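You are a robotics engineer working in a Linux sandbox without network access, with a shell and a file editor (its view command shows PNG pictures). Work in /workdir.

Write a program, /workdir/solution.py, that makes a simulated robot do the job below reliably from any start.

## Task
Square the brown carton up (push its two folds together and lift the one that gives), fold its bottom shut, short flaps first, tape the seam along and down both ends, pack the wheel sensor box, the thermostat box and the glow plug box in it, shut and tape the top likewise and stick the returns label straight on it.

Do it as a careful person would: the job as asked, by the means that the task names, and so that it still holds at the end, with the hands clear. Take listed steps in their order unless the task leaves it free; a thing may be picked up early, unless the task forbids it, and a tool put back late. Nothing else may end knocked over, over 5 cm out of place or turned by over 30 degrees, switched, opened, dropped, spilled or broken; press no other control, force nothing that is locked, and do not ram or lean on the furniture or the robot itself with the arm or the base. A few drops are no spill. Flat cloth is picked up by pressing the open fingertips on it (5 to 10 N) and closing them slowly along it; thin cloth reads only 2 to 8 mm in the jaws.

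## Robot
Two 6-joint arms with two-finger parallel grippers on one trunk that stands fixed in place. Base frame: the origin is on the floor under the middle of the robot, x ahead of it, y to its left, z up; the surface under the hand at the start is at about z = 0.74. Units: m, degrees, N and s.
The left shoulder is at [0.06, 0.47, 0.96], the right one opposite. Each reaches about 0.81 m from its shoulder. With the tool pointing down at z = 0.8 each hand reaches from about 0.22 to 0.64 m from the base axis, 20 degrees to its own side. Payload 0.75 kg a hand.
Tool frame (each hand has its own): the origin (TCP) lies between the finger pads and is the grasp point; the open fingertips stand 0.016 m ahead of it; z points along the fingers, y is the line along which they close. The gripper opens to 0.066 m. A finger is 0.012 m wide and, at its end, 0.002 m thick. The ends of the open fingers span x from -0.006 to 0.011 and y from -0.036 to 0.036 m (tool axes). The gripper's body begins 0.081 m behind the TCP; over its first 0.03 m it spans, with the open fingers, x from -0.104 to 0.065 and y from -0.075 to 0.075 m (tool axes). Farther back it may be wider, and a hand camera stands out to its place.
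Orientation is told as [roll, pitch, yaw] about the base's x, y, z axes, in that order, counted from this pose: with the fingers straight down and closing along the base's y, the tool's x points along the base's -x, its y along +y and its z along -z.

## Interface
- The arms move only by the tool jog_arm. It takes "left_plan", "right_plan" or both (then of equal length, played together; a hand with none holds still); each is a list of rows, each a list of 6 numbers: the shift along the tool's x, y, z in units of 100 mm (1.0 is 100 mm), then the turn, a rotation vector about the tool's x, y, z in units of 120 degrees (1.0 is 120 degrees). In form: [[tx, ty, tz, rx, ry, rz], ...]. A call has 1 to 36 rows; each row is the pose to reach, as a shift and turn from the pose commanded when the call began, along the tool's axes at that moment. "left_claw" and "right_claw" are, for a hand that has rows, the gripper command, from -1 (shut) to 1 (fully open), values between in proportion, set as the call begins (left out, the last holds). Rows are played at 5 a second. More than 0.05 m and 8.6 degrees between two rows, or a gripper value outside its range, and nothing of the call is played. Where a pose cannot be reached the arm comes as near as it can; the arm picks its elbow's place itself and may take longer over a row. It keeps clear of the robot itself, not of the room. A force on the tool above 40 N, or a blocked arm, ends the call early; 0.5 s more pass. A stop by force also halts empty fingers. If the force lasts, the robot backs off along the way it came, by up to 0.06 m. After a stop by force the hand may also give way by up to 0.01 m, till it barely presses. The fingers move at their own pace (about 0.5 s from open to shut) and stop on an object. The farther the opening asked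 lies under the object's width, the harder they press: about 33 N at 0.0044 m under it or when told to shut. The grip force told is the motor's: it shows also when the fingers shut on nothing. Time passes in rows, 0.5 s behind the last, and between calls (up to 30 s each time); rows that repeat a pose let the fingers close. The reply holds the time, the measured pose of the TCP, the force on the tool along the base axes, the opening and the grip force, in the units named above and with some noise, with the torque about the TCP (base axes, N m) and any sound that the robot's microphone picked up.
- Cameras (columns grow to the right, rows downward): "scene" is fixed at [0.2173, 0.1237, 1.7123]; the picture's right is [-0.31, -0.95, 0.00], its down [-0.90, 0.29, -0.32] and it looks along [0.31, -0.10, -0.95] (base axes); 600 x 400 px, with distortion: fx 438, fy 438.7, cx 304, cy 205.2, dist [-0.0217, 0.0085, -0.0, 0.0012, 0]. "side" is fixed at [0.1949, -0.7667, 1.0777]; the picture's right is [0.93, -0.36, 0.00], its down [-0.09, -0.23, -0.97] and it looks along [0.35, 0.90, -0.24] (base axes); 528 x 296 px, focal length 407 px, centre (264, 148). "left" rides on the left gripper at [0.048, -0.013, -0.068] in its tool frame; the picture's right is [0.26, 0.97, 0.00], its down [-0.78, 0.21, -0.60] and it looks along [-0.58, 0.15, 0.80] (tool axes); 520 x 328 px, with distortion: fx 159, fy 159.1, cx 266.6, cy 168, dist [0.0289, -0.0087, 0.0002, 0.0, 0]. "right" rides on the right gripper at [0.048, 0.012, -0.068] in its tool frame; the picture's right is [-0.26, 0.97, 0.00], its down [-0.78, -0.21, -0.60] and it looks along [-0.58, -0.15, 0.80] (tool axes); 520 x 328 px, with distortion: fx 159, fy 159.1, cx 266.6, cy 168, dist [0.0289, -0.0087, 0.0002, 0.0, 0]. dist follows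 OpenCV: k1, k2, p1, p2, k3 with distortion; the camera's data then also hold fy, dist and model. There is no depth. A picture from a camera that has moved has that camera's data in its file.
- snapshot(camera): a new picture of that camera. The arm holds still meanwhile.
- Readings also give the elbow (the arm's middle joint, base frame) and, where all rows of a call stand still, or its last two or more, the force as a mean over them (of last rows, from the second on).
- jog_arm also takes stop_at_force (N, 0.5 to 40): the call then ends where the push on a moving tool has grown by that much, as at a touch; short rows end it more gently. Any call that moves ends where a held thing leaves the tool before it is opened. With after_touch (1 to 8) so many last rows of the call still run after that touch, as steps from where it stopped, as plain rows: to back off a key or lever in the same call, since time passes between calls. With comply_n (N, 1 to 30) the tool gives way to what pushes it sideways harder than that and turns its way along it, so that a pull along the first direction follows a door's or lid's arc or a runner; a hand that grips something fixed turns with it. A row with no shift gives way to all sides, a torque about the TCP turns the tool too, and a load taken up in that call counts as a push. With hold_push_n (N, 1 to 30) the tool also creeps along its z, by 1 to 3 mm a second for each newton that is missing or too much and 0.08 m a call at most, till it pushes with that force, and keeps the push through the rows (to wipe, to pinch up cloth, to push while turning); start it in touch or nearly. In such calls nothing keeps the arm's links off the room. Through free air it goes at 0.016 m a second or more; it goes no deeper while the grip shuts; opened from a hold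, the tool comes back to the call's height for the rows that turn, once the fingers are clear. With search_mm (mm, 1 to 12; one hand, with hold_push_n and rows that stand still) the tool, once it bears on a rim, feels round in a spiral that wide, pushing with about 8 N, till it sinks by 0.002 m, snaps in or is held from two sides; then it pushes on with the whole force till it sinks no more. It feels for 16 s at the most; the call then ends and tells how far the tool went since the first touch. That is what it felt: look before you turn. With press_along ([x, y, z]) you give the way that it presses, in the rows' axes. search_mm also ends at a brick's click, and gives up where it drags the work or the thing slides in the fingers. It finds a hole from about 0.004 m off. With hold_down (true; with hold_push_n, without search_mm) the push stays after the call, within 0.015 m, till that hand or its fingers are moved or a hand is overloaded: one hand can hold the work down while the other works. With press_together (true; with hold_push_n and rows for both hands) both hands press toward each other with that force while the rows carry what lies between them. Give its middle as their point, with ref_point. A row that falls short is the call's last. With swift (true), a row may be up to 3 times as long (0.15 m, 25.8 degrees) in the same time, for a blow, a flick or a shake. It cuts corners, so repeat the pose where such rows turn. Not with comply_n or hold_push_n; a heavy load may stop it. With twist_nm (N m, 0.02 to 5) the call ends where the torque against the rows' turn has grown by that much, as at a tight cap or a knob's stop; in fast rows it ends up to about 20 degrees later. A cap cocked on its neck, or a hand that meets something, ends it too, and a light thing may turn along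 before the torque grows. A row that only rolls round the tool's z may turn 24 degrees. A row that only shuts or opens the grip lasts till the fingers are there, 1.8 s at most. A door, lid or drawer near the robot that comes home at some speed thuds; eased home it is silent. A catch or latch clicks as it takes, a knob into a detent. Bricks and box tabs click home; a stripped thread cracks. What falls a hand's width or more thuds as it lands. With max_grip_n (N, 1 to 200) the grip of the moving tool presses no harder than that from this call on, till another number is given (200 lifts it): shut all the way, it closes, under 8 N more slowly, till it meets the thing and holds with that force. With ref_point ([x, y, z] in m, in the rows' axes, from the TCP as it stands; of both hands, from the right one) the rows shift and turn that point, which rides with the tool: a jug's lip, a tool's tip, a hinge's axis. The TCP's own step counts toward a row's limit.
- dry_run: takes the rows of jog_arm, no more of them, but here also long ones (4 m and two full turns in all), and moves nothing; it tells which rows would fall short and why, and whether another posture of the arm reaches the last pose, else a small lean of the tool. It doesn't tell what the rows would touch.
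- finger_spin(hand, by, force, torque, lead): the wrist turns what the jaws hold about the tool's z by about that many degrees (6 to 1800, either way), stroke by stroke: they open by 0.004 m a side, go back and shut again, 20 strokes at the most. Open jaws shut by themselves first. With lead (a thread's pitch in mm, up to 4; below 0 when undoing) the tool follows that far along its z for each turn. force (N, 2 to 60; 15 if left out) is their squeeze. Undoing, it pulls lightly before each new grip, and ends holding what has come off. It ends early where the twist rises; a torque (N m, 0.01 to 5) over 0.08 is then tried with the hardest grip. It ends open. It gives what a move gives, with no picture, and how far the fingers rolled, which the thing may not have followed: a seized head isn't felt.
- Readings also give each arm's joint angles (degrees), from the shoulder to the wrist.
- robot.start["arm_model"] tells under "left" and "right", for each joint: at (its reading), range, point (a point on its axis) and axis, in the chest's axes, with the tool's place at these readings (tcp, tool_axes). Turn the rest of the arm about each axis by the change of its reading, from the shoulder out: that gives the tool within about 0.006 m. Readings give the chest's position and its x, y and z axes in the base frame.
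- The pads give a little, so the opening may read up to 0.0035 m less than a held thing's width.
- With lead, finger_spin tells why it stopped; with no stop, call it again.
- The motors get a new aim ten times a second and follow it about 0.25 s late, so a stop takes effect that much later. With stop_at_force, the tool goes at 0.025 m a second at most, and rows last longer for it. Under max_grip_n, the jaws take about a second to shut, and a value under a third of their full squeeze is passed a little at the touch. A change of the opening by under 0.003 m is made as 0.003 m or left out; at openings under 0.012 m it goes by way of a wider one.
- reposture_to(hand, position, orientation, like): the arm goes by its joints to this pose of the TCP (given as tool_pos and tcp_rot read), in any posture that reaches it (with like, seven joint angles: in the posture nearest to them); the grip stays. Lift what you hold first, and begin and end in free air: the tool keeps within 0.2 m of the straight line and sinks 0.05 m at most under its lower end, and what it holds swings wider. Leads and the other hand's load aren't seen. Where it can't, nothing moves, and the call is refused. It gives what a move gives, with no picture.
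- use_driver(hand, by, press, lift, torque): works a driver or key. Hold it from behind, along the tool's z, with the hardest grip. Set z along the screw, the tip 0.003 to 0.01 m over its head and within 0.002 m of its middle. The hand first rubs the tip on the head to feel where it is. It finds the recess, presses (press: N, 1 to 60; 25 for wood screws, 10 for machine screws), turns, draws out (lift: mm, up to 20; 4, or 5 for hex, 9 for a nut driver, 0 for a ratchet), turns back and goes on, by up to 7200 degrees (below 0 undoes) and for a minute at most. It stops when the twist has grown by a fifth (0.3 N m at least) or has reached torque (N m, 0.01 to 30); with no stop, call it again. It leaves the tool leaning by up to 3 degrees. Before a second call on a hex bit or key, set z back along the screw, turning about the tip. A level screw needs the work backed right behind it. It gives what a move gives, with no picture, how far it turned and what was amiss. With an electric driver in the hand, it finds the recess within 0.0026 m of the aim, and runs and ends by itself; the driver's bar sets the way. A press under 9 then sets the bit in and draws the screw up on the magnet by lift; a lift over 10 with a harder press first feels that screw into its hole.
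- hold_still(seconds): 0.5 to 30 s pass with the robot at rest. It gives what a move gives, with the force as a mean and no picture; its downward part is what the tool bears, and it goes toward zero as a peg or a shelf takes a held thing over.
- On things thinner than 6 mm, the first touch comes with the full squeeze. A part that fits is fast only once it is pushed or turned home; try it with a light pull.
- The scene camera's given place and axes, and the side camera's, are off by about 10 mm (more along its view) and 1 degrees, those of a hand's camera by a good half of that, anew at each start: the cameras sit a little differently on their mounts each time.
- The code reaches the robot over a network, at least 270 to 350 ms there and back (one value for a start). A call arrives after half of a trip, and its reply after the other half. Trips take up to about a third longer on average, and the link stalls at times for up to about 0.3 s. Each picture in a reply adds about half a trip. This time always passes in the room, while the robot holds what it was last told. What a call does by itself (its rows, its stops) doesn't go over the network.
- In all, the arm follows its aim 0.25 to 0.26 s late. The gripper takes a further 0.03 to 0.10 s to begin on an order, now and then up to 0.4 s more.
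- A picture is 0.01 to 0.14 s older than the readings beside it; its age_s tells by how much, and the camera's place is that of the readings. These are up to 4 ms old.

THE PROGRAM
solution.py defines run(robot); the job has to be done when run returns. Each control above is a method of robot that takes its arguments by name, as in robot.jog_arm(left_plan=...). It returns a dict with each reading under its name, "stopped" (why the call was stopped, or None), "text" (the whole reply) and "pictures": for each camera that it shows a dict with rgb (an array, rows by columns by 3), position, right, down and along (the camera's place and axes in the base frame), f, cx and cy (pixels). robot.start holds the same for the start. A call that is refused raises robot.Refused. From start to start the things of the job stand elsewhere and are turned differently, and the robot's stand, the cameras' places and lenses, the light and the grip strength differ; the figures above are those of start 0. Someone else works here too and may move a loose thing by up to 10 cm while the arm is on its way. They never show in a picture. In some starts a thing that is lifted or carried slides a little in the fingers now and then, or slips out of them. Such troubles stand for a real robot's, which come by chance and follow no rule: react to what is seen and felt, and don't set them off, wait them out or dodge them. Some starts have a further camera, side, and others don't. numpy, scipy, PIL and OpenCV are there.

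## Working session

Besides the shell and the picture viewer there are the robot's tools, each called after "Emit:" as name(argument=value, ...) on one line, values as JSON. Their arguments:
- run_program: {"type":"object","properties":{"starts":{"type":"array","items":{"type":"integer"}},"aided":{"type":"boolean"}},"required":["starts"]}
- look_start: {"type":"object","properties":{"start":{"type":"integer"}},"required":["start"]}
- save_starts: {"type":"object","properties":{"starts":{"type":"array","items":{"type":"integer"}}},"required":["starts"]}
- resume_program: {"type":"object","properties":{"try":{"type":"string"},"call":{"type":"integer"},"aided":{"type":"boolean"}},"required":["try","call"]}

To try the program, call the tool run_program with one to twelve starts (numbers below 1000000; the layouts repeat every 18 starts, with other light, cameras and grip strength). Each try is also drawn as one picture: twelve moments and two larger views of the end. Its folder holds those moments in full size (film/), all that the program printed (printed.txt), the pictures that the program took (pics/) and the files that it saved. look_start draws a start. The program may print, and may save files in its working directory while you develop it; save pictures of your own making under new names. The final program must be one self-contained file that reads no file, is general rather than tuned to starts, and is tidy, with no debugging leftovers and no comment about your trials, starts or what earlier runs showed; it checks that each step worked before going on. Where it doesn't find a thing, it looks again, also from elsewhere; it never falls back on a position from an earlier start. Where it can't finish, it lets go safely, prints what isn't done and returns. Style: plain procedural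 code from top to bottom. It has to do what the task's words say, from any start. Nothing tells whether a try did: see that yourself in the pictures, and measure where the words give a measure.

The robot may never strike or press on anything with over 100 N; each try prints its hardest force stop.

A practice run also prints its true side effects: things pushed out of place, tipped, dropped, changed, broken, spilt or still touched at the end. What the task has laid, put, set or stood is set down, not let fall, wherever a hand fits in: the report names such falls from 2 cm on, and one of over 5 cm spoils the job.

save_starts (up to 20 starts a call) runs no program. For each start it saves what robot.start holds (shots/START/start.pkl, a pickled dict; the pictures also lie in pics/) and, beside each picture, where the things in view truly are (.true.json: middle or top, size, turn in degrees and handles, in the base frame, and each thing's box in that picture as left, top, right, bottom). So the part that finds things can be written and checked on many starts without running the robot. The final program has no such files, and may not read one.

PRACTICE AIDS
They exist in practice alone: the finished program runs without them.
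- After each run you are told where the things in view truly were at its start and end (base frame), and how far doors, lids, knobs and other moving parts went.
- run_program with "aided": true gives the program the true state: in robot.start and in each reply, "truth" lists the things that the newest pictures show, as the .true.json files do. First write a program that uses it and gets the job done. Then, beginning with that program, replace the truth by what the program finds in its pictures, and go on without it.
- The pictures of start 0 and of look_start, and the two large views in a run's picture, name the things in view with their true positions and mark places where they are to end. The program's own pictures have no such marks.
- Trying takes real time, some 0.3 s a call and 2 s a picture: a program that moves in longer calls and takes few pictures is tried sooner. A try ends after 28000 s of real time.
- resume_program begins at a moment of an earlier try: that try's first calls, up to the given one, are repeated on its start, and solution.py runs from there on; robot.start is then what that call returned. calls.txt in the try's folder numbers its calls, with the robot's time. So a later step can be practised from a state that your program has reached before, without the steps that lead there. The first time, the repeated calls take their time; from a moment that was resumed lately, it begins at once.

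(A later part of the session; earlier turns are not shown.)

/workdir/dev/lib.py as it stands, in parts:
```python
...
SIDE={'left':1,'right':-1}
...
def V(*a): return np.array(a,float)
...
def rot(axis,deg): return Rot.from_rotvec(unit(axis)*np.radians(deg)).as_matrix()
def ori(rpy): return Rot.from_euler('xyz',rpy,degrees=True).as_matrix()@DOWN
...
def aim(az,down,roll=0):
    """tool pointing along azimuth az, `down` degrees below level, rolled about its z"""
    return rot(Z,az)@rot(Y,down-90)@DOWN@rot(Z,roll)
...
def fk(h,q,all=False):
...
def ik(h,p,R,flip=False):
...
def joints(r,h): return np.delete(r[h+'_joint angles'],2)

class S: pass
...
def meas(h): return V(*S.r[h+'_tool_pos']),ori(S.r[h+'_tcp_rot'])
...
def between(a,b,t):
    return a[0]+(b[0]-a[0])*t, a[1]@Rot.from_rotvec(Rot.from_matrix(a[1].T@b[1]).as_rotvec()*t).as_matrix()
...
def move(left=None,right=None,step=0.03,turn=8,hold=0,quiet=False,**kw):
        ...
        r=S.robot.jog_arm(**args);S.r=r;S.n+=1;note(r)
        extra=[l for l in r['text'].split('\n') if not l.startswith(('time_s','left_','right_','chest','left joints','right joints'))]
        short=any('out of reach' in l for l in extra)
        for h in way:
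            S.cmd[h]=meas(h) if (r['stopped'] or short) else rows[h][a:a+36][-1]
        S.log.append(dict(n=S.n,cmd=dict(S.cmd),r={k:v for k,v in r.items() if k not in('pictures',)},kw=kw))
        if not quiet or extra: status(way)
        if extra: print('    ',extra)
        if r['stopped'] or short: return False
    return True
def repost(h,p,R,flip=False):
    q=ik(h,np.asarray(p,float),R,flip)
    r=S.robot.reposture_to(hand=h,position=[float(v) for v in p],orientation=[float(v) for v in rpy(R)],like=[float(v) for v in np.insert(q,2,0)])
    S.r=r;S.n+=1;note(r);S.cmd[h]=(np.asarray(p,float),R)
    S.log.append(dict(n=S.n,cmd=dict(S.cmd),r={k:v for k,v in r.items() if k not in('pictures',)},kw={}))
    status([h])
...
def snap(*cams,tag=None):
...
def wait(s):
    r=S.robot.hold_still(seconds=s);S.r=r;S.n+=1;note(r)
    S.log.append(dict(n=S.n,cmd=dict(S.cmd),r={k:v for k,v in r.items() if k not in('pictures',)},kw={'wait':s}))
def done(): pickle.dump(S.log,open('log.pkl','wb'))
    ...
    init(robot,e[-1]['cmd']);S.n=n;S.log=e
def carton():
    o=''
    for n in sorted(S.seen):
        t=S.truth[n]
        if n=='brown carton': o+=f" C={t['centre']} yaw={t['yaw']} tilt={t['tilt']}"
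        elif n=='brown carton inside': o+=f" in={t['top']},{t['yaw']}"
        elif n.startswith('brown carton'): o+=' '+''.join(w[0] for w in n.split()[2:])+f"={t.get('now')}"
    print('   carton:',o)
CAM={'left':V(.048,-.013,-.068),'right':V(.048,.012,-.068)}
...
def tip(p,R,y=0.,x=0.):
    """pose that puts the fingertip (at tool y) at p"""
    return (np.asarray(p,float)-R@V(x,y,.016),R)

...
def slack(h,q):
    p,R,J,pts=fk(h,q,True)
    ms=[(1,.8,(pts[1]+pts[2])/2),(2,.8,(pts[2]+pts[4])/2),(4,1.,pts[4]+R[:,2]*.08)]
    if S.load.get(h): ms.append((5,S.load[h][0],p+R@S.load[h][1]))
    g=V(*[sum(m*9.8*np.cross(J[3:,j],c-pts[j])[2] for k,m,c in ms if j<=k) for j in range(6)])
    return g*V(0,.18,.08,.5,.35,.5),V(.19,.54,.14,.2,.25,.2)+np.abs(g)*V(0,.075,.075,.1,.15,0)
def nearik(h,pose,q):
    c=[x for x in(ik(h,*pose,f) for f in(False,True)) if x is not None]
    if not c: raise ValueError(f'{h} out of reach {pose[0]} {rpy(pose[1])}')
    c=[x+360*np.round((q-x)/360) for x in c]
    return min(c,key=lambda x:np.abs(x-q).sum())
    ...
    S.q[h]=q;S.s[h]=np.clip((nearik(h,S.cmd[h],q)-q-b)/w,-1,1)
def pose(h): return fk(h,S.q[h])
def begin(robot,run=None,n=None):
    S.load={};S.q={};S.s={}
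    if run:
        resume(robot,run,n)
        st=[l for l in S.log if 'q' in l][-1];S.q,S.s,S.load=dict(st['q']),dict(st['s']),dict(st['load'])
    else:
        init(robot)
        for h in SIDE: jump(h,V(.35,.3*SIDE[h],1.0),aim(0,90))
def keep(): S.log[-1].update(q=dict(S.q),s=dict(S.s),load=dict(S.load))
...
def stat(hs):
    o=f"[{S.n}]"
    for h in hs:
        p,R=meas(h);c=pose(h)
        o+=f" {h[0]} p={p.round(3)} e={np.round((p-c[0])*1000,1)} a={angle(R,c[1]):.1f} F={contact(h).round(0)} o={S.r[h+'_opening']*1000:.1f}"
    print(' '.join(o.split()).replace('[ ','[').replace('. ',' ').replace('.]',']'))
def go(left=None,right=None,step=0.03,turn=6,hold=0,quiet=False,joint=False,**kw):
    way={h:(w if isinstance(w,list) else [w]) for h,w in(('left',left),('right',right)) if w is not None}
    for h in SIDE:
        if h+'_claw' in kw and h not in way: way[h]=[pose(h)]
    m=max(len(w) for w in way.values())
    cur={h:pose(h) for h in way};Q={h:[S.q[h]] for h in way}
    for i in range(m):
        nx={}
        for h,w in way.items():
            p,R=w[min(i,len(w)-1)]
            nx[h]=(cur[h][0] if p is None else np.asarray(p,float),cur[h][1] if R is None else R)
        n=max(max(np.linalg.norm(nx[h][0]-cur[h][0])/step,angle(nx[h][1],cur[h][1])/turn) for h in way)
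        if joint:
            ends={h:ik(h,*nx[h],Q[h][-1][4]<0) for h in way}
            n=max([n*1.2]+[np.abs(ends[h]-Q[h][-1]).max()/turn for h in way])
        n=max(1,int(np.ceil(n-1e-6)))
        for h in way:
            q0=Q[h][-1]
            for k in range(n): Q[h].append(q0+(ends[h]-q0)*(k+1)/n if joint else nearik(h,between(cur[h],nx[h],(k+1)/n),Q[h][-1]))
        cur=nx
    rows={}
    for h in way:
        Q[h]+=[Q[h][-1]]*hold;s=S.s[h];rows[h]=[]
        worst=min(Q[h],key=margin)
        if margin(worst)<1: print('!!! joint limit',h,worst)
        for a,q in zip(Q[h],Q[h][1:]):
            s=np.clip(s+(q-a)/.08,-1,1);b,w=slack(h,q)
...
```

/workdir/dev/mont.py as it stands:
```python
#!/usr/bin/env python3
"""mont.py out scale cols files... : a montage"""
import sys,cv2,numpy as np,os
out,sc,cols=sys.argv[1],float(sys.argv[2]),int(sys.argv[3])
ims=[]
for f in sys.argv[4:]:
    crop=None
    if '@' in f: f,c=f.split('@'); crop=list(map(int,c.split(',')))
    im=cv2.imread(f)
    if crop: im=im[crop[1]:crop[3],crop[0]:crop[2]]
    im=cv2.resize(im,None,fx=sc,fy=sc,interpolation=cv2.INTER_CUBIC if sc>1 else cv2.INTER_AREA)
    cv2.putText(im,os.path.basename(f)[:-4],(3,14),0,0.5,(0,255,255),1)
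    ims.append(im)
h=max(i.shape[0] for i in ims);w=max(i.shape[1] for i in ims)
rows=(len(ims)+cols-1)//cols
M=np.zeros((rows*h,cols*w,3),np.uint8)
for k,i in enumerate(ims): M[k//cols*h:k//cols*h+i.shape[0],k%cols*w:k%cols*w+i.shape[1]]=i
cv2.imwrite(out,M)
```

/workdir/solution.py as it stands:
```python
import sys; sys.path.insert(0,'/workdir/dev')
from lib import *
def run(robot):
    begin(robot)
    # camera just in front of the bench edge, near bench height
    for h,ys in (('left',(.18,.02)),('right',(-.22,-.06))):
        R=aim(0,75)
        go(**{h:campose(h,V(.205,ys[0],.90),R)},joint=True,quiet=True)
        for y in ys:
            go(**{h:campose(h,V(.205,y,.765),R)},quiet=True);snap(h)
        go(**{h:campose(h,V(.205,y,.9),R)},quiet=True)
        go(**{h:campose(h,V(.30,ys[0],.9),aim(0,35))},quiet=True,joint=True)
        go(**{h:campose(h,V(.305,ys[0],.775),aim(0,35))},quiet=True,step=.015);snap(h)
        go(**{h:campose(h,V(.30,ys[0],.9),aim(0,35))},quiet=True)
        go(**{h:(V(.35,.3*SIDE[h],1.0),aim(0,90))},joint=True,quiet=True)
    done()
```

```bash
cd /workdir; ls dev runs/008_start0 | head -80; cat runs/008_start0/solution.py; cat > dev/joff.py <<'E'
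import sys; sys.path.insert(0,'/workdir/dev')
from camfit import *
for run in sys.argv[1:]:
    D=pickle.load(open(f'runs/{run}/camfit.pk','rb'))
    for h in SIDE:
        def res(z):
            o=[]
            for r,pic,x,g,sd in D[h]:
                q=joints(r,h);p0,R0=fk(h,q);p,R=fk(h,q+z[:6])
                c=p+R@(R0.T@(pic['position']-p0)+z[6:9]/1000);A=R@Rot.from_rotvec(np.radians(z[9:])).as_matrix()@R0.T
                o+=[(c-pic['position']-x[:3])/(sd[:3]+.0007),(Rot.from_matrix(A).as_rotvec()-x[3:])/(sd[3:]+.002)]
            return np.r_[np.concatenate(o),z[:6]/3,z[6:9]/6,z[9:]/.6]
        r=least_squares(res,np.zeros(12),loss='cauchy')
        print(run,h,list(r.x.round(2)),np.sqrt(np.diag(np.linalg.inv(r.jac.T@r.jac))).round(2))
E
python3 dev/joff.py 008_start0 008_start1 008_start4 | sed 's/np.float64//g'
```

```text
dev:
__pycache__
camfit.py
lib.py
mont.py
t_kin.py

runs/008_start0:
calls.txt
camfit.pk
film
film.png
log.pkl
pics
printed.txt
s002_scene.pkl
s002_scene.png
s004_left.pkl
s004_left.png
s006_left.pkl
s006_left.png
s008_left.pkl
s008_left.png
s010_left.pkl
s010_left.png
s012_left.pkl
s012_left.png
s014_left.pkl
s014_left.png
s016_left.pkl
s016_left.png
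s018_left.pkl
s018_left.png
s020_left.pkl
s020_left.png
s022_left.pkl
s022_left.png
s024_left.pkl
s024_left.png
s026_left.pkl
s026_left.png
s028_left.pkl
s028_left.png
s030_left.pkl
s030_left.png
s032_left.pkl
s032_left.png
s034_left.pkl
s034_left.png
s037_right.pkl
s037_right.png
s039_right.pkl
s039_right.png
s041_right.pkl
s041_right.png
s043_right.pkl
s043_right.png
s045_right.pkl
s045_right.png
s047_right.pkl
s047_right.png
s049_right.pkl
s049_right.png
s051_right.pkl
s051_right.png
s053_right.pkl
s053_right.png
s055_right.pkl
s055_right.png
s057_right.pkl
s057_right.png
s059_right.pkl
s059_right.png
s061_right.pkl
s061_right.png
s063_right.pkl
s063_right.png
s065_right.pkl
s065_right.png
import sys; sys.path.insert(0,'/workdir/dev')
from lib import *
def run(robot):
    init(robot)
    rng=np.random.default_rng(0)
    move(left=(V(.25,.5,1.0),aim(0,90)),right=(V(.25,-.55,1.0),aim(0,90)),quiet=True)
    snap('scene')
    for h in SIDE:
        s=SIDE[h];k=0
        while k<16:
            p=V(rng.uniform(.3,.55),s*rng.uniform(-.05,.3),rng.uniform(.9,1.05))
            R=aim(-s*rng.uniform(0,80),rng.uniform(40,95),rng.uniform(-110,110))
            q=ik(h,p,R)
            if margin(q)<15 or q[2]<30 or q[4]<20: continue
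            k+=1
            goto(h,p,R,quiet=True)
            snap(h)
        goto(h,V(.25,.5*s,1.0),aim(0,90),quiet=True)
    done()
008_start0 left [(0.37), (1.28), (-1.36), (-1.95), (1.68), (3.71), (-6.55), (0.06), (6.69), (0.11), (0.11), (-0.06)] [0.11 0.23 0.25 0.13 0.33 0.63 0.88 0.87 2.08 0.12 0.12 0.61]
008_start0 right [(0.12), (0.75), (-1.03), (-1.25), (1.79), (-2.59), (-0.27), (4.41), (-5.96), (0.31), (-0.06), (-0.09)] [0.1  0.26 0.25 0.14 0.22 0.64 0.84 0.94 1.58 0.13 0.1  0.62]
008_start1 left [(-0.5), (0.95), (-1.17), (1.19), (1.18), (0.42), (-1.92), (-3.53), (-1.57), (-0.05), (-0.06), (0.01)] [0.12 0.23 0.26 0.15 0.3  0.61 0.89 1.02 1.86 0.12 0.13 0.59]
008_start1 right [(-0.24), (1.16), (-1.42), (-0.68), (2.39), (-1.77), (-5.29), (1.4), (3.58), (-0.26), (0.12), (-0.07)] [0.11 0.29 0.26 0.19 0.23 0.64 0.91 0.97 1.8  0.17 0.14 0.61]
008_start4 left [(-0.15), (0.59), (-1.08), (0.6), (1.06), (3.63), (-3.01), (-0.01), (6.43), (0.17), (-0.4), (-0.06)] [0.08 0.22 0.23 0.13 0.29 0.62 0.71 0.8  1.92 0.11 0.11 0.61]
008_start4 right [(-0.07), (-0.1), (-0.22), (0.33), (0.52), (-0.16), (-2.45), (0.55), (1.61), (0.21), (-0.3), (-0.02)] [0.1  0.21 0.23 0.15 0.23 0.61 0.78 0.86 1.34 0.12 0.12 0.59]
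```

```bash
cd /workdir; python3 - <<'E'
s=open('dev/lib.py').read()
s=s.replace("def pose(h): return fk(h,S.q[h])","def pose(h): return fk(h,S.q[h]+S.off[h][:6])\ndef true(h): return fk(h,nearik(h,meas(h),joints(S.r,h))+S.off[h][:6])\nOFF0={'left':V(.37,1.28,-1.36,-1.95,1.68,3.71,-6.55,.06,6.69,.11,.11,-.06),'right':V(.12,.75,-1.03,-1.25,1.79,-2.59,-.27,4.41,-5.96,.31,-.06,-.09)}\ndef truepic(h,pic,r=None):\n    z=S.off[h];r=r or S.r;m=(V(*r[h+'_tool_pos']),ori(r[h+'_tcp_rot']));p0,R0=m;p,R=fk(h,nearik(h,m,joints(r,h))+z[:6]);q=dict(pic)\n    q['position']=p+R@(R0.T@(pic['position']-p0)+z[6:9]/1000);A=R@Rot.from_rotvec(np.radians(z[9:])).as_matrix()@R0.T\n    for k in('right','down','along'): q[k]=A@pic[k]\n    return q")
s=s.replace("    S.load={};S.q={};S.s={}\n","    S.load={};S.q={};S.s={};S.off=OFF0\n")
s=s.replace("p,R=meas(h);c=pose(h)\n        o+=f\" {h[0]} p={p.round(3)}","p,R=true(h);c=pose(h)\n        o+=f\" {h[0]} p={p.round(3)}")
s=s.replace("ends={h:ik(h,*nx[h],Q[h][-1][4]<0) for h in way}","ends={h:ik(h,*nx[h],Q[h][-1][4]<0)-S.off[h][:6] for h in way}")
s=s.replace("nearik(h,between(cur[h],nx[h],(k+1)/n),Q[h][-1]))","nearik(h,between(cur[h],nx[h],(k+1)/n),Q[h][-1])-S.off[h][:6])")
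s=s.replace("""def carton():
    o=''
    for n in sorted(S.seen):
        t=S.truth[n]
        if n=='brown carton': o+=f" C={t['centre']} yaw={t['yaw']} tilt={t['tilt']}"
        elif n=='brown carton inside': o+=f" in={t['top']},{t['yaw']}"
        elif n.startswith('brown carton'): o+=' '+''.join(w[0] for w in n.split()[2:])+f"={t.get('now')}"
    print('   carton:',o)""","""def carton():
    T=S.truth;t=T['brown carton']
    def a(n): return f"{T[n]['now']:.0f}" if n in S.seen else '?'
    w=[T[n]['now'] if 'back' not in n else 180-T[n]['now'] for n in S.seen if n.endswith('wall')]
    print(f"    C={t['centre']} yaw={t['yaw']} tilt={t['tilt']} wall={round(w[0],1) if w else '?'}",*[e[0]+':'+'/'.join(a(f'brown carton {s} {e} flap') for s in('left','right','front','back')) for e in('bottom','top')])""")
open('dev/lib.py','w').write(s)
E
cat > solution.py <<'E'
import sys; sys.path.insert(0,'/workdir/dev')
from lib import *
def run(robot):
    begin(robot)
    RL=aim(0,65,90); print(RL[:,0])
    if RL[1,0]>0: RL=aim(0,65,-90)
    RR=rot(X,25)@aim(0,90)
    go(left=tip(V(.33,.04,.80),RL),right=tip(V(.505,-.24,.80),RR,-.034),joint=True,left_claw=-1,quiet=True)
    go(left=tip(V(.33,.04,.7475),RL),right=tip(V(.505,-.24,.7405),RR,-.034),step=.01)
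    snap('scene')
    go(left=tip(V(.353,.04,.7475),RL),step=.003);carton()
    go(left=tip(V(.353,.04,.735),RL),step=.003);carton()
    go(right=tip(V(.505,-.219,.7405),RR,-.034),step=.003);carton()
    snap('side','left','right','scene')
    for z,y in((.745,-.218),(.75,-.217),(.76,-.215),(.77,-.212),(.79,-.206)):
        go(right=tip(V(.505,y,z),RR,-.034),step=.003);carton()
    snap('side','left','right')
    done()
E
```

```text
(no output)
```

Emit:
run_program(starts=[0], aided=true)

```text
start 0: the program ran to its end; ended at 34 s after 20 calls; force stops 0; side effects: returns carton right is still touched; returns carton left bottom is still touched; picture: runs/012_start0/film.png
truly, at the start (base frame, m): brown carton middle [0.48, 0.065, 0.742], turned -90.0 degrees; wheel sensor box middle [0.374, 0.247, 0.758], turned -176.0 degrees; brown carton inside top [0.435, 0.065, 0.828], turned -90.0 degrees; thermostat box middle [0.511, 0.342, 0.76], turned -53.0 degrees; glow plug box middle [0.623, 0.282, 0.754], turned 59.0 degrees; returns label middle [0.405, -0.33, 0.815], turned -90.0 degrees; brown carton back bottom flap middle [0.386, -0.105, 0.752], turned to 0.0 degrees (shut 90.0, open 0.0); brown carton right bottom flap middle [0.39, -0.14, 0.745], turned to -0.0 degrees (shut 90.0, open 0.0); brown carton front bottom flap middle [0.386, 0.065, 0.742], turned to 0.0 degrees (shut 90.0, open 0.0); brown carton back wall middle [0.48, -0.105, 0.752], turned to 178.0 degrees (shut 90.0, open 0.0); brown carton left bottom flap middle [0.39, 0.1, 0.749], turned to 0.0 degrees (shut 90.0, open 0.0); brown carton left wall middle [0.48, 0.1, 0.749], turned to 2.0 degrees (shut 90.0, open 0.0); brown carton back top flap middle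 [0.574, -0.105, 0.752], turned to 0.0 degrees (shut 90.0, open 0.0); brown carton right top flap middle [0.57, -0.14, 0.745], turned to -0.0 degrees (shut 90.0, open 0.0); brown carton front top flap middle [0.574, 0.065, 0.742], turned to 0.0 degrees (shut 90.0, open 0.0); brown carton left top flap middle [0.57, 0.1, 0.749], turned to 0.0 degrees (shut 90.0, open 0.0)
truly, at the end (base frame, m): brown carton middle [0.481, 0.064, 0.763], turned -89.0 degrees; wheel sensor box middle [0.374, 0.247, 0.758], turned -176.0 degrees; brown carton inside top [0.423, 0.063, 0.841], turned -89.0 degrees; thermostat box middle [0.511, 0.342, 0.76], turned -53.0 degrees; glow plug box middle [0.623, 0.282, 0.754], turned 59.0 degrees; returns label middle [0.398, -0.33, 0.815], turned -85.0 degrees; brown carton front bottom flap middle [0.389, 0.063, 0.748], turned to 0.5 degrees (shut 90.0, open 0.0); brown carton left bottom flap middle [0.391, 0.098, 0.755], turned to 0.0 degrees (shut 90.0, open 0.0); brown carton right top flap middle [0.572, -0.14, 0.78], turned to -0.0 degrees (shut 90.0, open 0.0); brown carton back wall middle [0.482, -0.106, 0.772], turned to 178.0 degrees (shut 90.0, open 0.0); brown carton back top flap middle [0.575, -0.104, 0.787], turned to 0.0 degrees (shut 90.0, open 0.0); brown carton right bottom flap middle [0.395, -0.142, 0.751], turned to 0.0 degrees (shut 90.0, open 0.0); brown carton left wall middle [0.48, 0.099, 0.769], turned to 2.0 degrees (shut 90.0, open 0.0); brown carton back bottom flap middle [0.389, -0.107, 0.757], turned to 0.0 degrees (shut 90.0, open 0.0); label feeder middle [0.424, -0.328, 0.777], turned -85.0 degrees; brown carton front top flap middle [0.574, 0.065, 0.777], turned to 0.0 degrees (shut 90.0, open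 0.0)
truly, parts that move: brown carton back bottom flap turns from 90 (shut) to 0 (open) degrees: 0 at the start, 0 to 0 on the way, 0 at the end; brown carton right bottom flap turns from 90 (shut) to 0 (open) degrees: -0 at the start, -0 to -0 on the way, 0 at the end; brown carton front bottom flap turns from 90 (shut) to 0 (open) degrees: 0 at the start, 0 to 0.5 on the way, 0.5 at the end; brown carton back wall turns from 90 (shut) to 0 (open) degrees: 178 at the start, 178 to 178 on the way, 178 at the end; brown carton left bottom flap turns from 90 (shut) to 0 (open) degrees: 0 at the start, 0 to 0.4 on the way, 0 at the end; brown carton left wall turns from 90 (shut) to 0 (open) degrees: 2 at the start, 2 to 2 on the way, 2 at the end; brown carton back top flap turns from 90 (shut) to 0 (open) degrees: 0 at the start, 0 to 0 on the way, 0 at the end; brown carton right top flap turns from 90 (shut) to 0 (open) degrees: -0 at the start, -0 to -0 on the way, -0 at the end
[1] t=1 | l p=[0.3519 0.3008 0.9906] e=[ 1.9  0.8 -9.4] a=1.5 F=[ 5.8 -2.8  1.2] o=0.0661
[2] t=4 | r p=[ 0.3503 -0.2986  0.989 ] e=[  0.3   1.4 -11. ] a=2.1 F=[6.6 4.8 1.2] o=0.0661
[-0.  1. -0.]
!!! joint limit left [ 67.0471  40.3237  92.0285 -32.8492  41.4569 178.5314]
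[4] l p=[0.321 0.042 0.777] e=[0 0 0] a=0.0 F=[-3 8 -1] o=0.0 r p=[0.515 -0.219 0.802] e=[0 0 0] a=0.0 F=[-3 -5 21] o=65.0
     ['left hand out of reach, approached as far as the arm can: row 5 (row 5: joint 6 at its end (1 is at the shoulder); short by 0.01 m and 1.0 degrees)']
!!! joint limit left [ 64.4847  41.6577  89.234  -31.9844  41.5797 175.0142]
[6] l p=[0.351 0.035 0.77 ] e=[4.3 -4.6 7.6] a=1.3 F=[-1 1 0] o=0.0
    C=[0.48, 0.065, 0.742] yaw=-90.0 tilt=0 wall=2.0 b:0/-0/0/0 t:?/-0/0/0
!!! joint limit left [ 64.4847  43.2536  89.0473 -32.8472  40.4164 176.1877]
[7] l p=[0.353 0.034 0.764] e=[6.4 -6.4 14.4] a=1.4 F=[-1 2 7] o=0.0
    C=[0.481, 0.063, 0.742] yaw=-90.0 tilt=0 wall=2.0 b:0/-0/-0/0 t:?/-0/0/0
[8] r p=[0.518 -0.204 0.769] e=[12.5 -9.1 -0.8] a=2.2 F=[9 -7 13] o=66.1
    C=[0.482, 0.063, 0.742] yaw=-90.0 tilt=0 wall=2.0 b:0/-0/-0/0 t:?/-0/0/0
[13] r p=[0.515 -0.203 0.769] e=[9.6 -8.7 -5.3] a=1.8 F=[14 -3 2] o=66.1
    C=[0.482, 0.063, 0.742] yaw=-90.0 tilt=0 wall=2.0 b:0/-0/0/0 t:?/-0/0/0
[14] r p=[0.512 -0.202 0.769] e=[7 -9.5 -10.2] a=1.4 F=[13 -4 1] o=66.1
    C=[0.482, 0.063, 0.742] yaw=-90.0 tilt=0 wall=2.0 b:0/-0/0/0 t:?/-0/0/0
[15] r p=[0.508 -0.202 0.77 ] e=[3.1 -11.1 -19.2] a=1.2 F=[9 -4 -6] o=66.1
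    C=[0.482, 0.063, 0.743] yaw=-90.0 tilt=0 wall=2.0 b:0/-0/0/0 t:?/-0/0/0
[16] r p=[0.506 -0.202 0.772] e=[0.9 -13.8 -26.7] a=1.8 F=[10 -6 -8] o=66.1
    C=[0.482, 0.063, 0.745] yaw=-90.0 tilt=2 wall=2.0 b:0/0/0/0 t:?/-0/0/0
[17] r p=[0.506 -0.2 0.791] e=[1.2 -18.6 -28.2] a=2.6 F=[4 -11 -5] o=66.1
    C=[0.481, 0.064, 0.762] yaw=-89.0 tilt=9 wall=2.0 b:0/0/0/0 t:?/-0/0/0
```

```bash
cd /workdir; python3 dev/mont.py v/a.png 1.2 2 runs/012_start0/s009* runs/012_start0/s01[0-2]*.png runs/012_start0/s018*.png runs/012_start0/s019*.png 2>/dev/null || python3 dev/mont.py v/a.png 1.2 2 runs/012_start0/s009*.png runs/012_start0/s01[0-2]*.png runs/012_start0/s018*.png runs/012_start0/s019*.png
```

```text
(no output)
```

View /workdir/v/a.png

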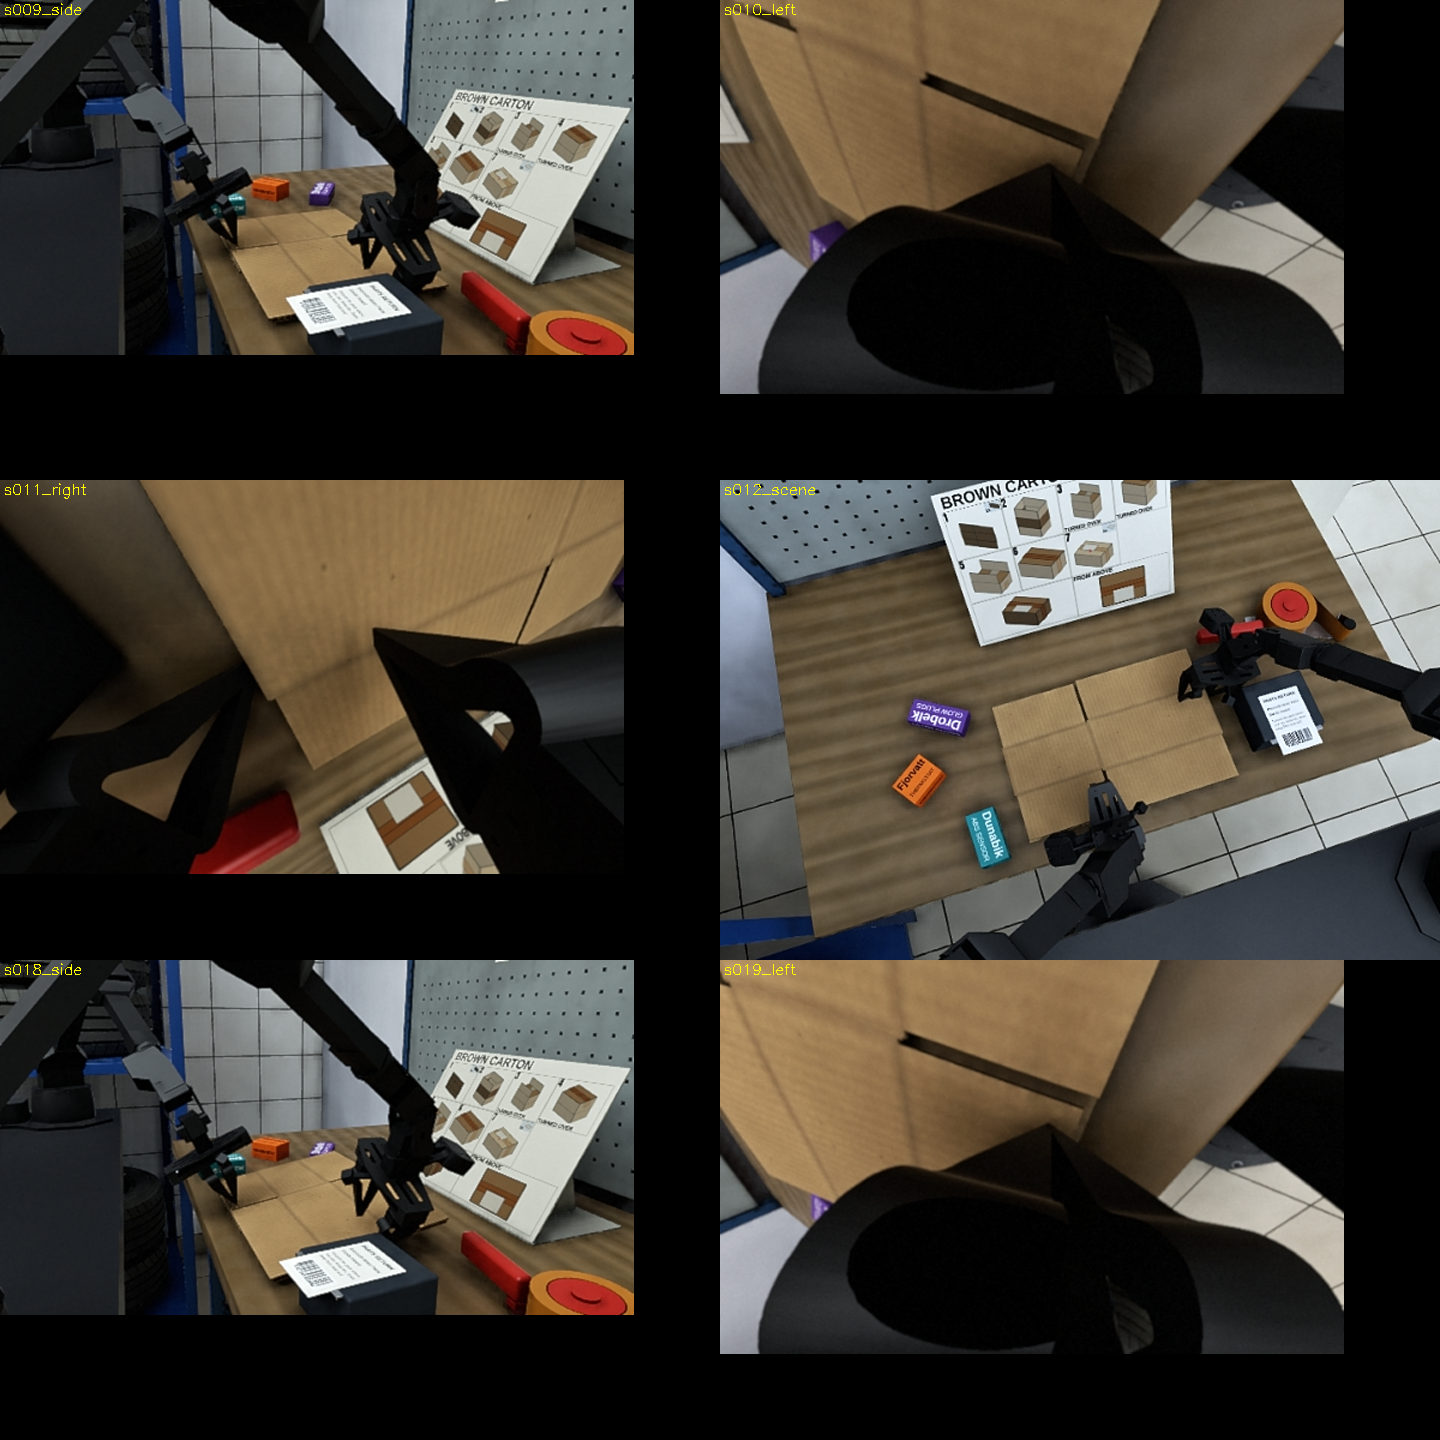

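```bash
cd /workdir; cat > solution.py <<'E'
import sys; sys.path.insert(0,'/workdir/dev')
from lib import *
def run(robot):
    begin(robot)
    RL=aim(0,50,90); s=-np.sign(RL[2,1])*.034
    RR=aim(0,90,0)
    go(left=tip(V(.33,.035,.80),RL,s),right=tip(V(.48,-.19,.80),RR),joint=True,right_claw=-1,quiet=True)
    go(left=tip(V(.33,.035,.746),RL,s),right=tip(V(.48,-.19,.748),RR),step=.01)
    snap('scene');carton()
    for x in(.345,.355,.37,.39,.41):
        go(left=tip(V(x,.035,.746),RL,s),step=.003);carton()
    snap('side','left','scene')
    done()
E
```

```text
(no output)
```

Emit:
run_program(starts=[0], aided=true)

```text
start 0: the program ran to its end; ended at 24 s after 13 calls; force stops 0; side effects: returns carton back is still touched; returns carton left bottom is still touched; picture: runs/013_start0/film.png
truly, at the start (base frame, m): brown carton middle [0.48, 0.065, 0.742], turned -90.0 degrees; wheel sensor box middle [0.374, 0.247, 0.758], turned -176.0 degrees; brown carton inside top [0.435, 0.065, 0.828], turned -90.0 degrees; thermostat box middle [0.511, 0.342, 0.76], turned -53.0 degrees; glow plug box middle [0.623, 0.282, 0.754], turned 59.0 degrees; returns label middle [0.405, -0.33, 0.815], turned -90.0 degrees; brown carton back bottom flap middle [0.386, -0.105, 0.752], turned to 0.0 degrees (shut 90.0, open 0.0); brown carton right bottom flap middle [0.39, -0.14, 0.745], turned to -0.0 degrees (shut 90.0, open 0.0); brown carton front bottom flap middle [0.386, 0.065, 0.742], turned to 0.0 degrees (shut 90.0, open 0.0); brown carton back wall middle [0.48, -0.105, 0.752], turned to 178.0 degrees (shut 90.0, open 0.0); brown carton left bottom flap middle [0.39, 0.1, 0.749], turned to 0.0 degrees (shut 90.0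, open 0.0); brown carton left wall middle [0.48, 0.1, 0.749], turned to 2.0 degrees (shut 90.0, open 0.0); brown carton back top flap middle [0.574, -0.105, 0.752], turned to 0.0 degrees (shut 90.0, open 0.0); brown carton right top flap middle [0.57, -0.14, 0.745], turned to -0.0 degrees (shut 90.0, open 0.0); brown carton front top flap middle [0.574, 0.065, 0.742], turned to 0.0 degrees (shut 90.0, open 0.0); brown carton left top flap middle [0.57, 0.1, 0.749], turned to 0.0 degrees (shut 90.0, open 0.0)
truly, at the end (base frame, m): brown carton middle [0.544, 0.046, 0.746], turned -101.0 degrees; wheel sensor box middle [0.374, 0.247, 0.758], turned -176.0 degrees; brown carton inside top [0.5, 0.051, 0.832], turned -101.0 degrees; thermostat box middle [0.511, 0.342, 0.76], turned -53.0 degrees; glow plug box middle [0.623, 0.282, 0.754], turned 59.0 degrees; returns label middle [0.405, -0.33, 0.815], turned -90.0 degrees; brown carton front bottom flap middle [0.452, 0.063, 0.746], turned to -0.1 degrees (shut 90.0, open 0.0); brown carton back wall middle [0.512, -0.121, 0.75], turned to 178.0 degrees (shut 90.0, open 0.0); brown carton left bottom flap middle [0.462, 0.097, 0.755], turned to -0.9 degrees (shut 90.0, open 0.0); brown carton right bottom flap middle [0.417, -0.139, 0.742], turned to 0.0 degrees (shut 90.0, open 0.0); brown carton back bottom flap middle [0.42, -0.104, 0.75], turned to 0.0 degrees (shut 90.0, open 0.0); brown carton right top flap middle [0.594, -0.172, 0.742], turned to 0.1 degrees (shut 90.0, open 0.0); brown carton back top flap middle [0.604, -0.139, 0.75], turned to 0.0 degrees (shut 90.0, open 0.0); brown carton left wall middle [0.551, 0.08, 0.754], turned to 2.0 degrees (shut 90.0, open 0.0); label feeder middle [0.431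, -0.33, 0.777], turned -90.0 degrees; brown carton front top flap middle [0.636, 0.028, 0.746], turned to 0.0 degrees (shut 90.0, open 0.0)
truly, parts that move: brown carton back bottom flap turns from 90 (shut) to 0 (open) degrees: 0 at the start, 0 to 0 on the way, 0 at the end; brown carton right bottom flap turns from 90 (shut) to 0 (open) degrees: -0 at the start, -0 to -0 on the way, 0 at the end; brown carton front bottom flap turns from 90 (shut) to 0 (open) degrees: 0 at the start, -0.1 to 0 on the way, -0.1 at the end; brown carton back wall turns from 90 (shut) to 0 (open) degrees: 178 at the start, 178 to 178 on the way, 178 at the end; brown carton left bottom flap turns from 90 (shut) to 0 (open) degrees: 0 at the start, -0.9 to 0 on the way, -0.9 at the end; brown carton left wall turns from 90 (shut) to 0 (open) degrees: 2 at the start, 2 to 2 on the way, 2 at the end; brown carton back top flap turns from 90 (shut) to 0 (open) degrees: 0 at the start, 0 to 0 on the way, 0 at the end; brown carton right top flap turns from 90 (shut) to 0 (open) degrees: -0 at the start, -0 to 0.1 on the way, 0.1 at the end
[1] t=1 | l p=[0.3519 0.3008 0.9906] e=[ 1.9  0.8 -9.4] a=1.5 F=[ 5.8 -2.8  1.2] o=0.0661
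[2] t=4 | r p=[ 0.3507 -0.299   0.9894] e=[  0.7   1.  -10.6] a=2.1 F=[6.6 4.8 1.3] o=0.0661
[4] l p=[0.345 0.034 0.78 ] e=[-0.7 -0.7 -0.6] a=0.1 F=[-1 1 -1] o=66.1 r p=[0.479 -0.189 0.764] e=[-1.5 1.3 0.5] a=0.2 F=[-1 -0 0] o=0.0
    C=[0.48, 0.065, 0.745] yaw=-90.0 tilt=2 wall=2.0 b:0/-0/0/0 t:?/-0/0/0
[6] l p=[0.361 0.035 0.779] e=[-0.2 -0.5 -1 ] a=0.2 F=[-1 1 1] o=66.1
    C=[0.48, 0.065, 0.745] yaw=-90.0 tilt=2 wall=2.0 b:0/-0/0/0 t:?/-0/0/0
[7] l p=[0.369 0.035 0.779] e=[-1.4 0.4 -1.2] a=0.3 F=[-1 1 0] o=66.1
    C=[0.485, 0.064, 0.745] yaw=-91.0 tilt=2 wall=2.0 b:-0/-0/-0/0 t:?/-0/-0/0
[8] l p=[0.384 0.035 0.779] e=[-1.8 0.2 -0.9] a=0.2 F=[-1 0 -0] o=66.1
    C=[0.501, 0.06, 0.746] yaw=-93.0 tilt=2 wall=2.0 b:-0/-0/-0/0 t:?/0/-0/0
[9] l p=[0.405 0.035 0.779] e=[-0.9 0.2 -1.1] a=0.4 F=[-2 1 -1] o=66.1
    C=[0.523, 0.053, 0.746] yaw=-97.0 tilt=2 wall=2.0 b:-1/-0/-0/0 t:?/0/0/0
[10] l p=[0.425 0.035 0.779] e=[-0.5 0.2 -1.2] a=0.4 F=[-1 1 0] o=66.1
    C=[0.544, 0.046, 0.746] yaw=-101.0 tilt=2 wall=2.0 b:-1/0/-0/0 t:?/0/0/0
```

```bash
cd /workdir; cat >> dev/lib.py <<'E'
def low(R): return -np.sign(R[2,1])*.035
def tipof(h,y=0.,x=0.): p,R=true(h); return p+R@V(x,y,.016)
E
python3 - <<'E'
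import sys; sys.path.insert(0,'/workdir/dev')
from lib import *
for h,p,az in(('left',V(.35,.035,.745),-35),('right',V(.35,-.2,.745),25)):
  for roll in(90,-90):
    R=aim(az,28,roll);print(h,roll,R[:,0],ik(h,*tip(p,R,low(R))),tip(p,R,low(R))[0]-R[:,2]*.2)
E
cat > solution.py <<'E'
import sys; sys.path.insert(0,'/workdir/dev')
from lib import *
def run(robot):
    begin(robot)
    RL=aim(-35,28,90);RR=aim(25,28,-90)
    L=lambda x,z,y=.03:tip(V(x,y,z),RL,low(RL))
    Rr=lambda x,z,y=-.205:tip(V(x,y,z),RR,low(RR))
    go(left=L(.33,.80),right=Rr(.33,.8),joint=True,quiet=True)
    go(left=L(.33,.736),right=Rr(.33,.736),step=.01)
    zl=tipof('left',low(RL))[2];zr=tipof('right',low(RR))[2];print(zl,zr)
    snap('scene');carton()
    go(left=[L(.33,zl+.0055),L(.351,zl+.0055)],step=.003);carton()
    go(left=L(.351,zl-.006),step=.003);carton()
    go(right=[Rr(.33,zr+.0005),Rr(.352,zr+.0005)],step=.003);carton()
    snap('side','left','right')
    for z in(.005,.01,.015,.02,.03,.04,.05):
        go(right=Rr(.354,zr+z,-.205+z*z/.3),step=.003);carton()
    snap('side','left','scene')
    go(right=Rr(.32,zr+z),step=.01);carton()
    wait(5);carton()
    done()
E
```

```text
left 90 [ 0.5736  0.8192 -0.    ] [  66.2549   40.5093  114.6482 -136.7929   42.0003   70.9881] [0.2072 0.135  0.8773]
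left -90 [-0.5736 -0.8192 -0.    ] [  66.2549   40.5093  114.6482 -136.7929   42.0003 -109.0119] [0.2072 0.135  0.8773]
right 90 [-0.4226  0.9063 -0.    ] [  56.0455   33.7253  142.3086 -147.7678   58.6228  -92.3945] [ 0.192  -0.2737  0.8773]
right -90 [ 0.4226 -0.9063 -0.    ] [  56.0455   33.7253  142.3086 -147.7678   58.6228   87.6055] [ 0.192  -0.2737  0.8773]
```

Emit:
run_program(starts=[0], aided=true)

```text
start 0: the program ran to its end; ended at 42 s after 23 calls; force stops 0; side effects: none; picture: runs/014_start0/film.png
truly, at the start (base frame, m): brown carton middle [0.48, 0.065, 0.742], turned -90.0 degrees; wheel sensor box middle [0.374, 0.247, 0.758], turned -176.0 degrees; brown carton inside top [0.435, 0.065, 0.828], turned -90.0 degrees; thermostat box middle [0.511, 0.342, 0.76], turned -53.0 degrees; glow plug box middle [0.623, 0.282, 0.754], turned 59.0 degrees; returns label middle [0.405, -0.33, 0.815], turned -90.0 degrees; brown carton back bottom flap middle [0.386, -0.105, 0.752], turned to 0.0 degrees (shut 90.0, open 0.0); brown carton right bottom flap middle [0.39, -0.14, 0.745], turned to -0.0 degrees (shut 90.0, open 0.0); brown carton front bottom flap middle [0.386, 0.065, 0.742], turned to 0.0 degrees (shut 90.0, open 0.0); brown carton back wall middle [0.48, -0.105, 0.752], turned to 178.0 degrees (shut 90.0, open 0.0); brown carton left bottom flap middle [0.39, 0.1, 0.749], turned to 0.0 degrees (shut 90.0, open 0.0); brown carton left wall middle [0.48, 0.1, 0.749], turned to 2.0 degrees (shut 90.0, open 0.0); brown carton back top flap middle [0.574, -0.105, 0.752], turned to 0.0 degrees (shut 90.0, open 0.0); brown carton right top flap middle [0.57, -0.14, 0.745], turned to -0.0 degrees (shut 90.0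, open 0.0); brown carton front top flap middle [0.574, 0.065, 0.742], turned to 0.0 degrees (shut 90.0, open 0.0); brown carton left top flap middle [0.57, 0.1, 0.749], turned to 0.0 degrees (shut 90.0, open 0.0)
truly, at the end (base frame, m): brown carton middle [0.48, 0.065, 0.742], turned -90.0 degrees; wheel sensor box middle [0.374, 0.247, 0.758], turned -176.0 degrees; brown carton inside top [0.435, 0.065, 0.828], turned -90.0 degrees; thermostat box middle [0.511, 0.342, 0.76], turned -53.0 degrees; glow plug box middle [0.623, 0.282, 0.754], turned 59.0 degrees; returns label middle [0.405, -0.33, 0.815], turned -90.0 degrees; brown carton front bottom flap middle [0.386, 0.065, 0.742], turned to 0.0 degrees (shut 90.0, open 0.0); brown carton left bottom flap middle [0.39, 0.1, 0.749], turned to 0.0 degrees (shut 90.0, open 0.0); brown carton right bottom flap middle [0.39, -0.14, 0.745], turned to -0.0 degrees (shut 90.0, open 0.0); brown carton back bottom flap middle [0.386, -0.105, 0.752], turned to 0.0 degrees (shut 90.0, open 0.0); brown carton left wall middle [0.48, 0.1, 0.749], turned to 2.0 degrees (shut 90.0, open 0.0); label feeder middle [0.431, -0.33, 0.777], turned -90.0 degrees; brown carton back wall middle [0.48, -0.105, 0.752], turned to 178.0 degrees (shut 90.0, open 0.0); brown carton right wall middle [0.48, -0.14, 0.745], turned to 2.0 degrees (shut 90.0, open 0.0); brown carton front top flap middle [0.574, 0.065, 0.742], turned to 0.0 degrees (shut 90.0, open 0.0); brown carton left top flap middle [0.57, 0.1, 0.749], turned to 0.0 degrees (shut 90.0, open 0.0)
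truly, parts that move: brown carton back bottom flap turns from 90 (shut) to 0 (open) degrees: 0 at the start, 0 to 0 on the way, 0 at the end; brown carton right bottom flap turns from 90 (shut) to 0 (open) degrees: -0 at the start, -0 to -0 on the way, -0 at the end; brown carton front bottom flap turns from 90 (shut) to 0 (open) degrees: 0 at the start, 0 to 0 on the way, 0 at the end; brown carton back wall turns from 90 (shut) to 0 (open) degrees: 178 at the start, 178 to 178 on the way, 178 at the end; brown carton left bottom flap turns from 90 (shut) to 0 (open) degrees: 0 at the start, 0 to 0 on the way, 0 at the end; brown carton left wall turns from 90 (shut) to 0 (open) degrees: 2 at the start, 2 to 2 on the way, 2 at the end; brown carton back top flap turns from 90 (shut) to 0 (open) degrees: 0 at the start, 0 to 0 on the way, 0 at the end; brown carton right top flap turns from 90 (shut) to 0 (open) degrees: -0 at the start, -0 to -0 on the way, -0 at the end
[1] t=1 | l p=[0.3521 0.3009 0.99  ] e=[  2.1   0.9 -10. ] a=1.5 F=[ 5.8 -2.8  1.1] o=0.0661
[2] t=4 | r p=[ 0.3505 -0.2991  0.9894] e=[  0.5   0.9 -10.6] a=2.1 F=[6.8 4.1 1.5] o=0.0661
[4] l p=[0.331 0.029 0.799] e=[0 0 0] a=0.0 F=[-1 5 2] o=66.1 r p=[0.33 -0.204 0.791] e=[0 0 0] a=0.0 F=[-1 -3 2] o=66.1
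     ["left hand out of reach, approached as far as the arm can: row 5 (row 5: the arm would meet the robot's body; short by 0.007 m and 0.0 degrees)"]
0.7608193809580144 0.7529990156573887
    C=[0.48, 0.065, 0.742] yaw=-90.0 tilt=0 wall=2.0 b:0/-0/0/0 t:0/-0/0/?
[6] l p=[0.354 0.025 0.81 ] e=[0.7 -3.9 5.2] a=1.0 F=[-1 0 -0] o=66.1
    C=[0.48, 0.065, 0.742] yaw=-90.0 tilt=0 wall=2.0 b:0/-0/0/0 t:0/-0/0/?
[7] l p=[0.355 0.024 0.801] e=[1.7 -4.2 7.4] a=1.1 F=[0 -2 0] o=66.1
    C=[0.48, 0.065, 0.742] yaw=-90.0 tilt=0 wall=2.0 b:0/-0/0/0 t:0/-0/0/?
[8] r p=[0.356 -0.202 0.794] e=[1.6 1.8 2.1] a=0.4 F=[-0 -0 -1] o=66.1
    C=[0.48, 0.065, 0.742] yaw=-90.0 tilt=0 wall=2.0 b:0/-0/0/0 t:0/-0/0/?
[12] r p=[0.357 -0.201 0.8 ] e=[1.2 3 4.1] a=0.7 F=[-0 -1 -2] o=66.1
    C=[0.48, 0.065, 0.742] yaw=-90.0 tilt=0 wall=2.0 b:0/-0/0/0 t:?/-0/0/?
[13] r p=[0.359 -0.201 0.805] e=[2.5 2.6 3.5] a=1.0 F=[1 -2 -1] o=66.1
    C=[0.48, 0.065, 0.742] yaw=-90.0 tilt=0 wall=2.0 b:0/-0/0/0 t:?/-0/0/?
[14] r p=[0.358 -0.201 0.811] e=[1.9 2.4 4.5] a=1.0 F=[-1 -0 -1] o=66.1
    C=[0.48, 0.065, 0.742] yaw=-90.0 tilt=0 wall=2.0 b:0/-0/0/0 t:?/-0/0/?
[15] r p=[0.358 -0.2 0.815] e=[1.9 3 3.7] a=0.8 F=[-0 -1 -2] o=66.1
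    C=[0.48, 0.065, 0.742] yaw=-90.0 tilt=0 wall=2.0 b:0/-0/0/0 t:?/-0/0/?
[16] r p=[0.358 -0.198 0.825] e=[1.9 2.7 3.2] a=0.9 F=[-1 -1 -2] o=66.1
    C=[0.48, 0.065, 0.742] yaw=-90.0 tilt=0 wall=2.0 b:0/-0/0/0 t:0/?/0/?
[17] r p=[0.358 -0.195 0.835] e=[1.7 3.7 3.2] a=1.0 F=[-0 0 -2] o=66.1
    C=[0.48, 0.065, 0.742] yaw=-90.0 tilt=0 wall=2.0 b:0/-0/0/0 t:0/?/0/?
[18] r p=[0.357 -0.194 0.844] e=[1.4 1.5 2.8] a=0.7 F=[-1 1 -1] o=66.1
    C=[0.48, 0.065, 0.742] yaw=-90.0 tilt=0 wall=2.0 b:0/-0/0/0 t:0/?/0/?
[22] r p=[0.325 -0.2 0.846] e=[3.1 3.7 4.8] a=1.1 F=[-0 1 0] o=66.1
    C=[0.48, 0.065, 0.742] yaw=-90.0 tilt=0 wall=2.0 b:0/-0/0/0 t:0/?/0/?
    C=[0.48, 0.065, 0.742] yaw=-90.0 tilt=0 wall=2.0 b:0/-0/0/0 t:0/?/0/?
```

```bash
cd /workdir; ls runs/014_start0/film; python3 -c "
import cv2
print(cv2.imread('runs/014_start0/film.png').shape)"
```

```text
00_0s.png
01_10s.png
02_10s.png
03_13s.png
04_20s.png
05_26s.png
06_26s.png
07_32s.png
08_34s.png
09_42s.png
10_42s.png
11_42s.png
(1000, 1280, 3)
```

View /workdir/runs/014_start0/film.png

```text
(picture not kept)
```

```bash
cd /workdir; python3 - <<'E'
s=open('dev/lib.py').read()
s=s.replace("quiet=False,joint=False,**kw):","quiet=False,joint=False,free=False,**kw):")
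s=s.replace("        if r['stopped'] or short: return False\n    return True\ndef shift","        if r['stopped'] or short: return False\n    if free:\n        for h in way: resync(h)\n    return True\ndef resync(h):\n    S.q[h]=q=nearik(h,meas(h),joints(S.r,h));b,w=slack(h,q);S.cmd[h]=fk(h,q+b+S.s[h]*w);keep()\ndef shift")
s+='''
def dry(**way):
    import re
    args={}
    for h,ps in way.items():
        p0,R0=S.cmd[h]
        args[h+'_plan']=[[float(v) for v in np.r_[R0.T@(p-p0)*10,Rot.from_matrix(R0.T@R).as_rotvec(degrees=True)/120]] for p,R in ps]
    r=S.robot.dry_run(**args);S.n+=1
    return r['text']
'''
open('dev/lib.py','w').write(s)
E
cat > solution.py <<'E'
import sys; sys.path.insert(0,'/workdir/dev')
from lib import *
def run(robot):
    begin(robot)
    RL=aim(-35,28,-90);RR=aim(25,28,-90)
    L=lambda x,z,y=.03:tip(V(x,y,z),RL,low(RL))
    Rr=lambda x,z,y=-.205:tip(V(x,y,z),RR,low(RR))
    go(left=L(.33,.80),right=Rr(.33,.8),joint=True,quiet=True)
    go(left=L(.33,.736),right=Rr(.33,.736),step=.01)
    zl=tipof('left',low(RL))[2];zr=tipof('right',low(RR))[2];print(zl,zr)
    snap('scene');carton()
    go(left=[L(.33,zl+.0055),L(.351,zl+.0055)],step=.003);carton()
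    go(left=L(.351,zl-.006),step=.003);carton()
    go(right=[Rr(.33,zr+.0005),Rr(.352,zr+.0005)],step=.003);carton()
    snap('side','left','right')
    for z in(.01,.02,.03,.05):
        go(right=Rr(.354,zr+z,-.205+z*z/.3),step=.003);carton()
    snap('side','left','scene')
    go(right=Rr(.32,zr+z),step=.01);carton()
    wait(5);carton()
    go(left=L(.33,.85),right=Rr(.33,.85),quiet=True)
    go(left=(V(.36,.15,.8),aim(0,90)),right=(V(.35,-.3,1),aim(0,90)),quiet=True,joint=True)
    print(dry(left=[(V(x,.15,.8),aim(0,90)) for x in np.arange(.35,.1,-.02)]))
    done()
E
```

```text
(no output)
```

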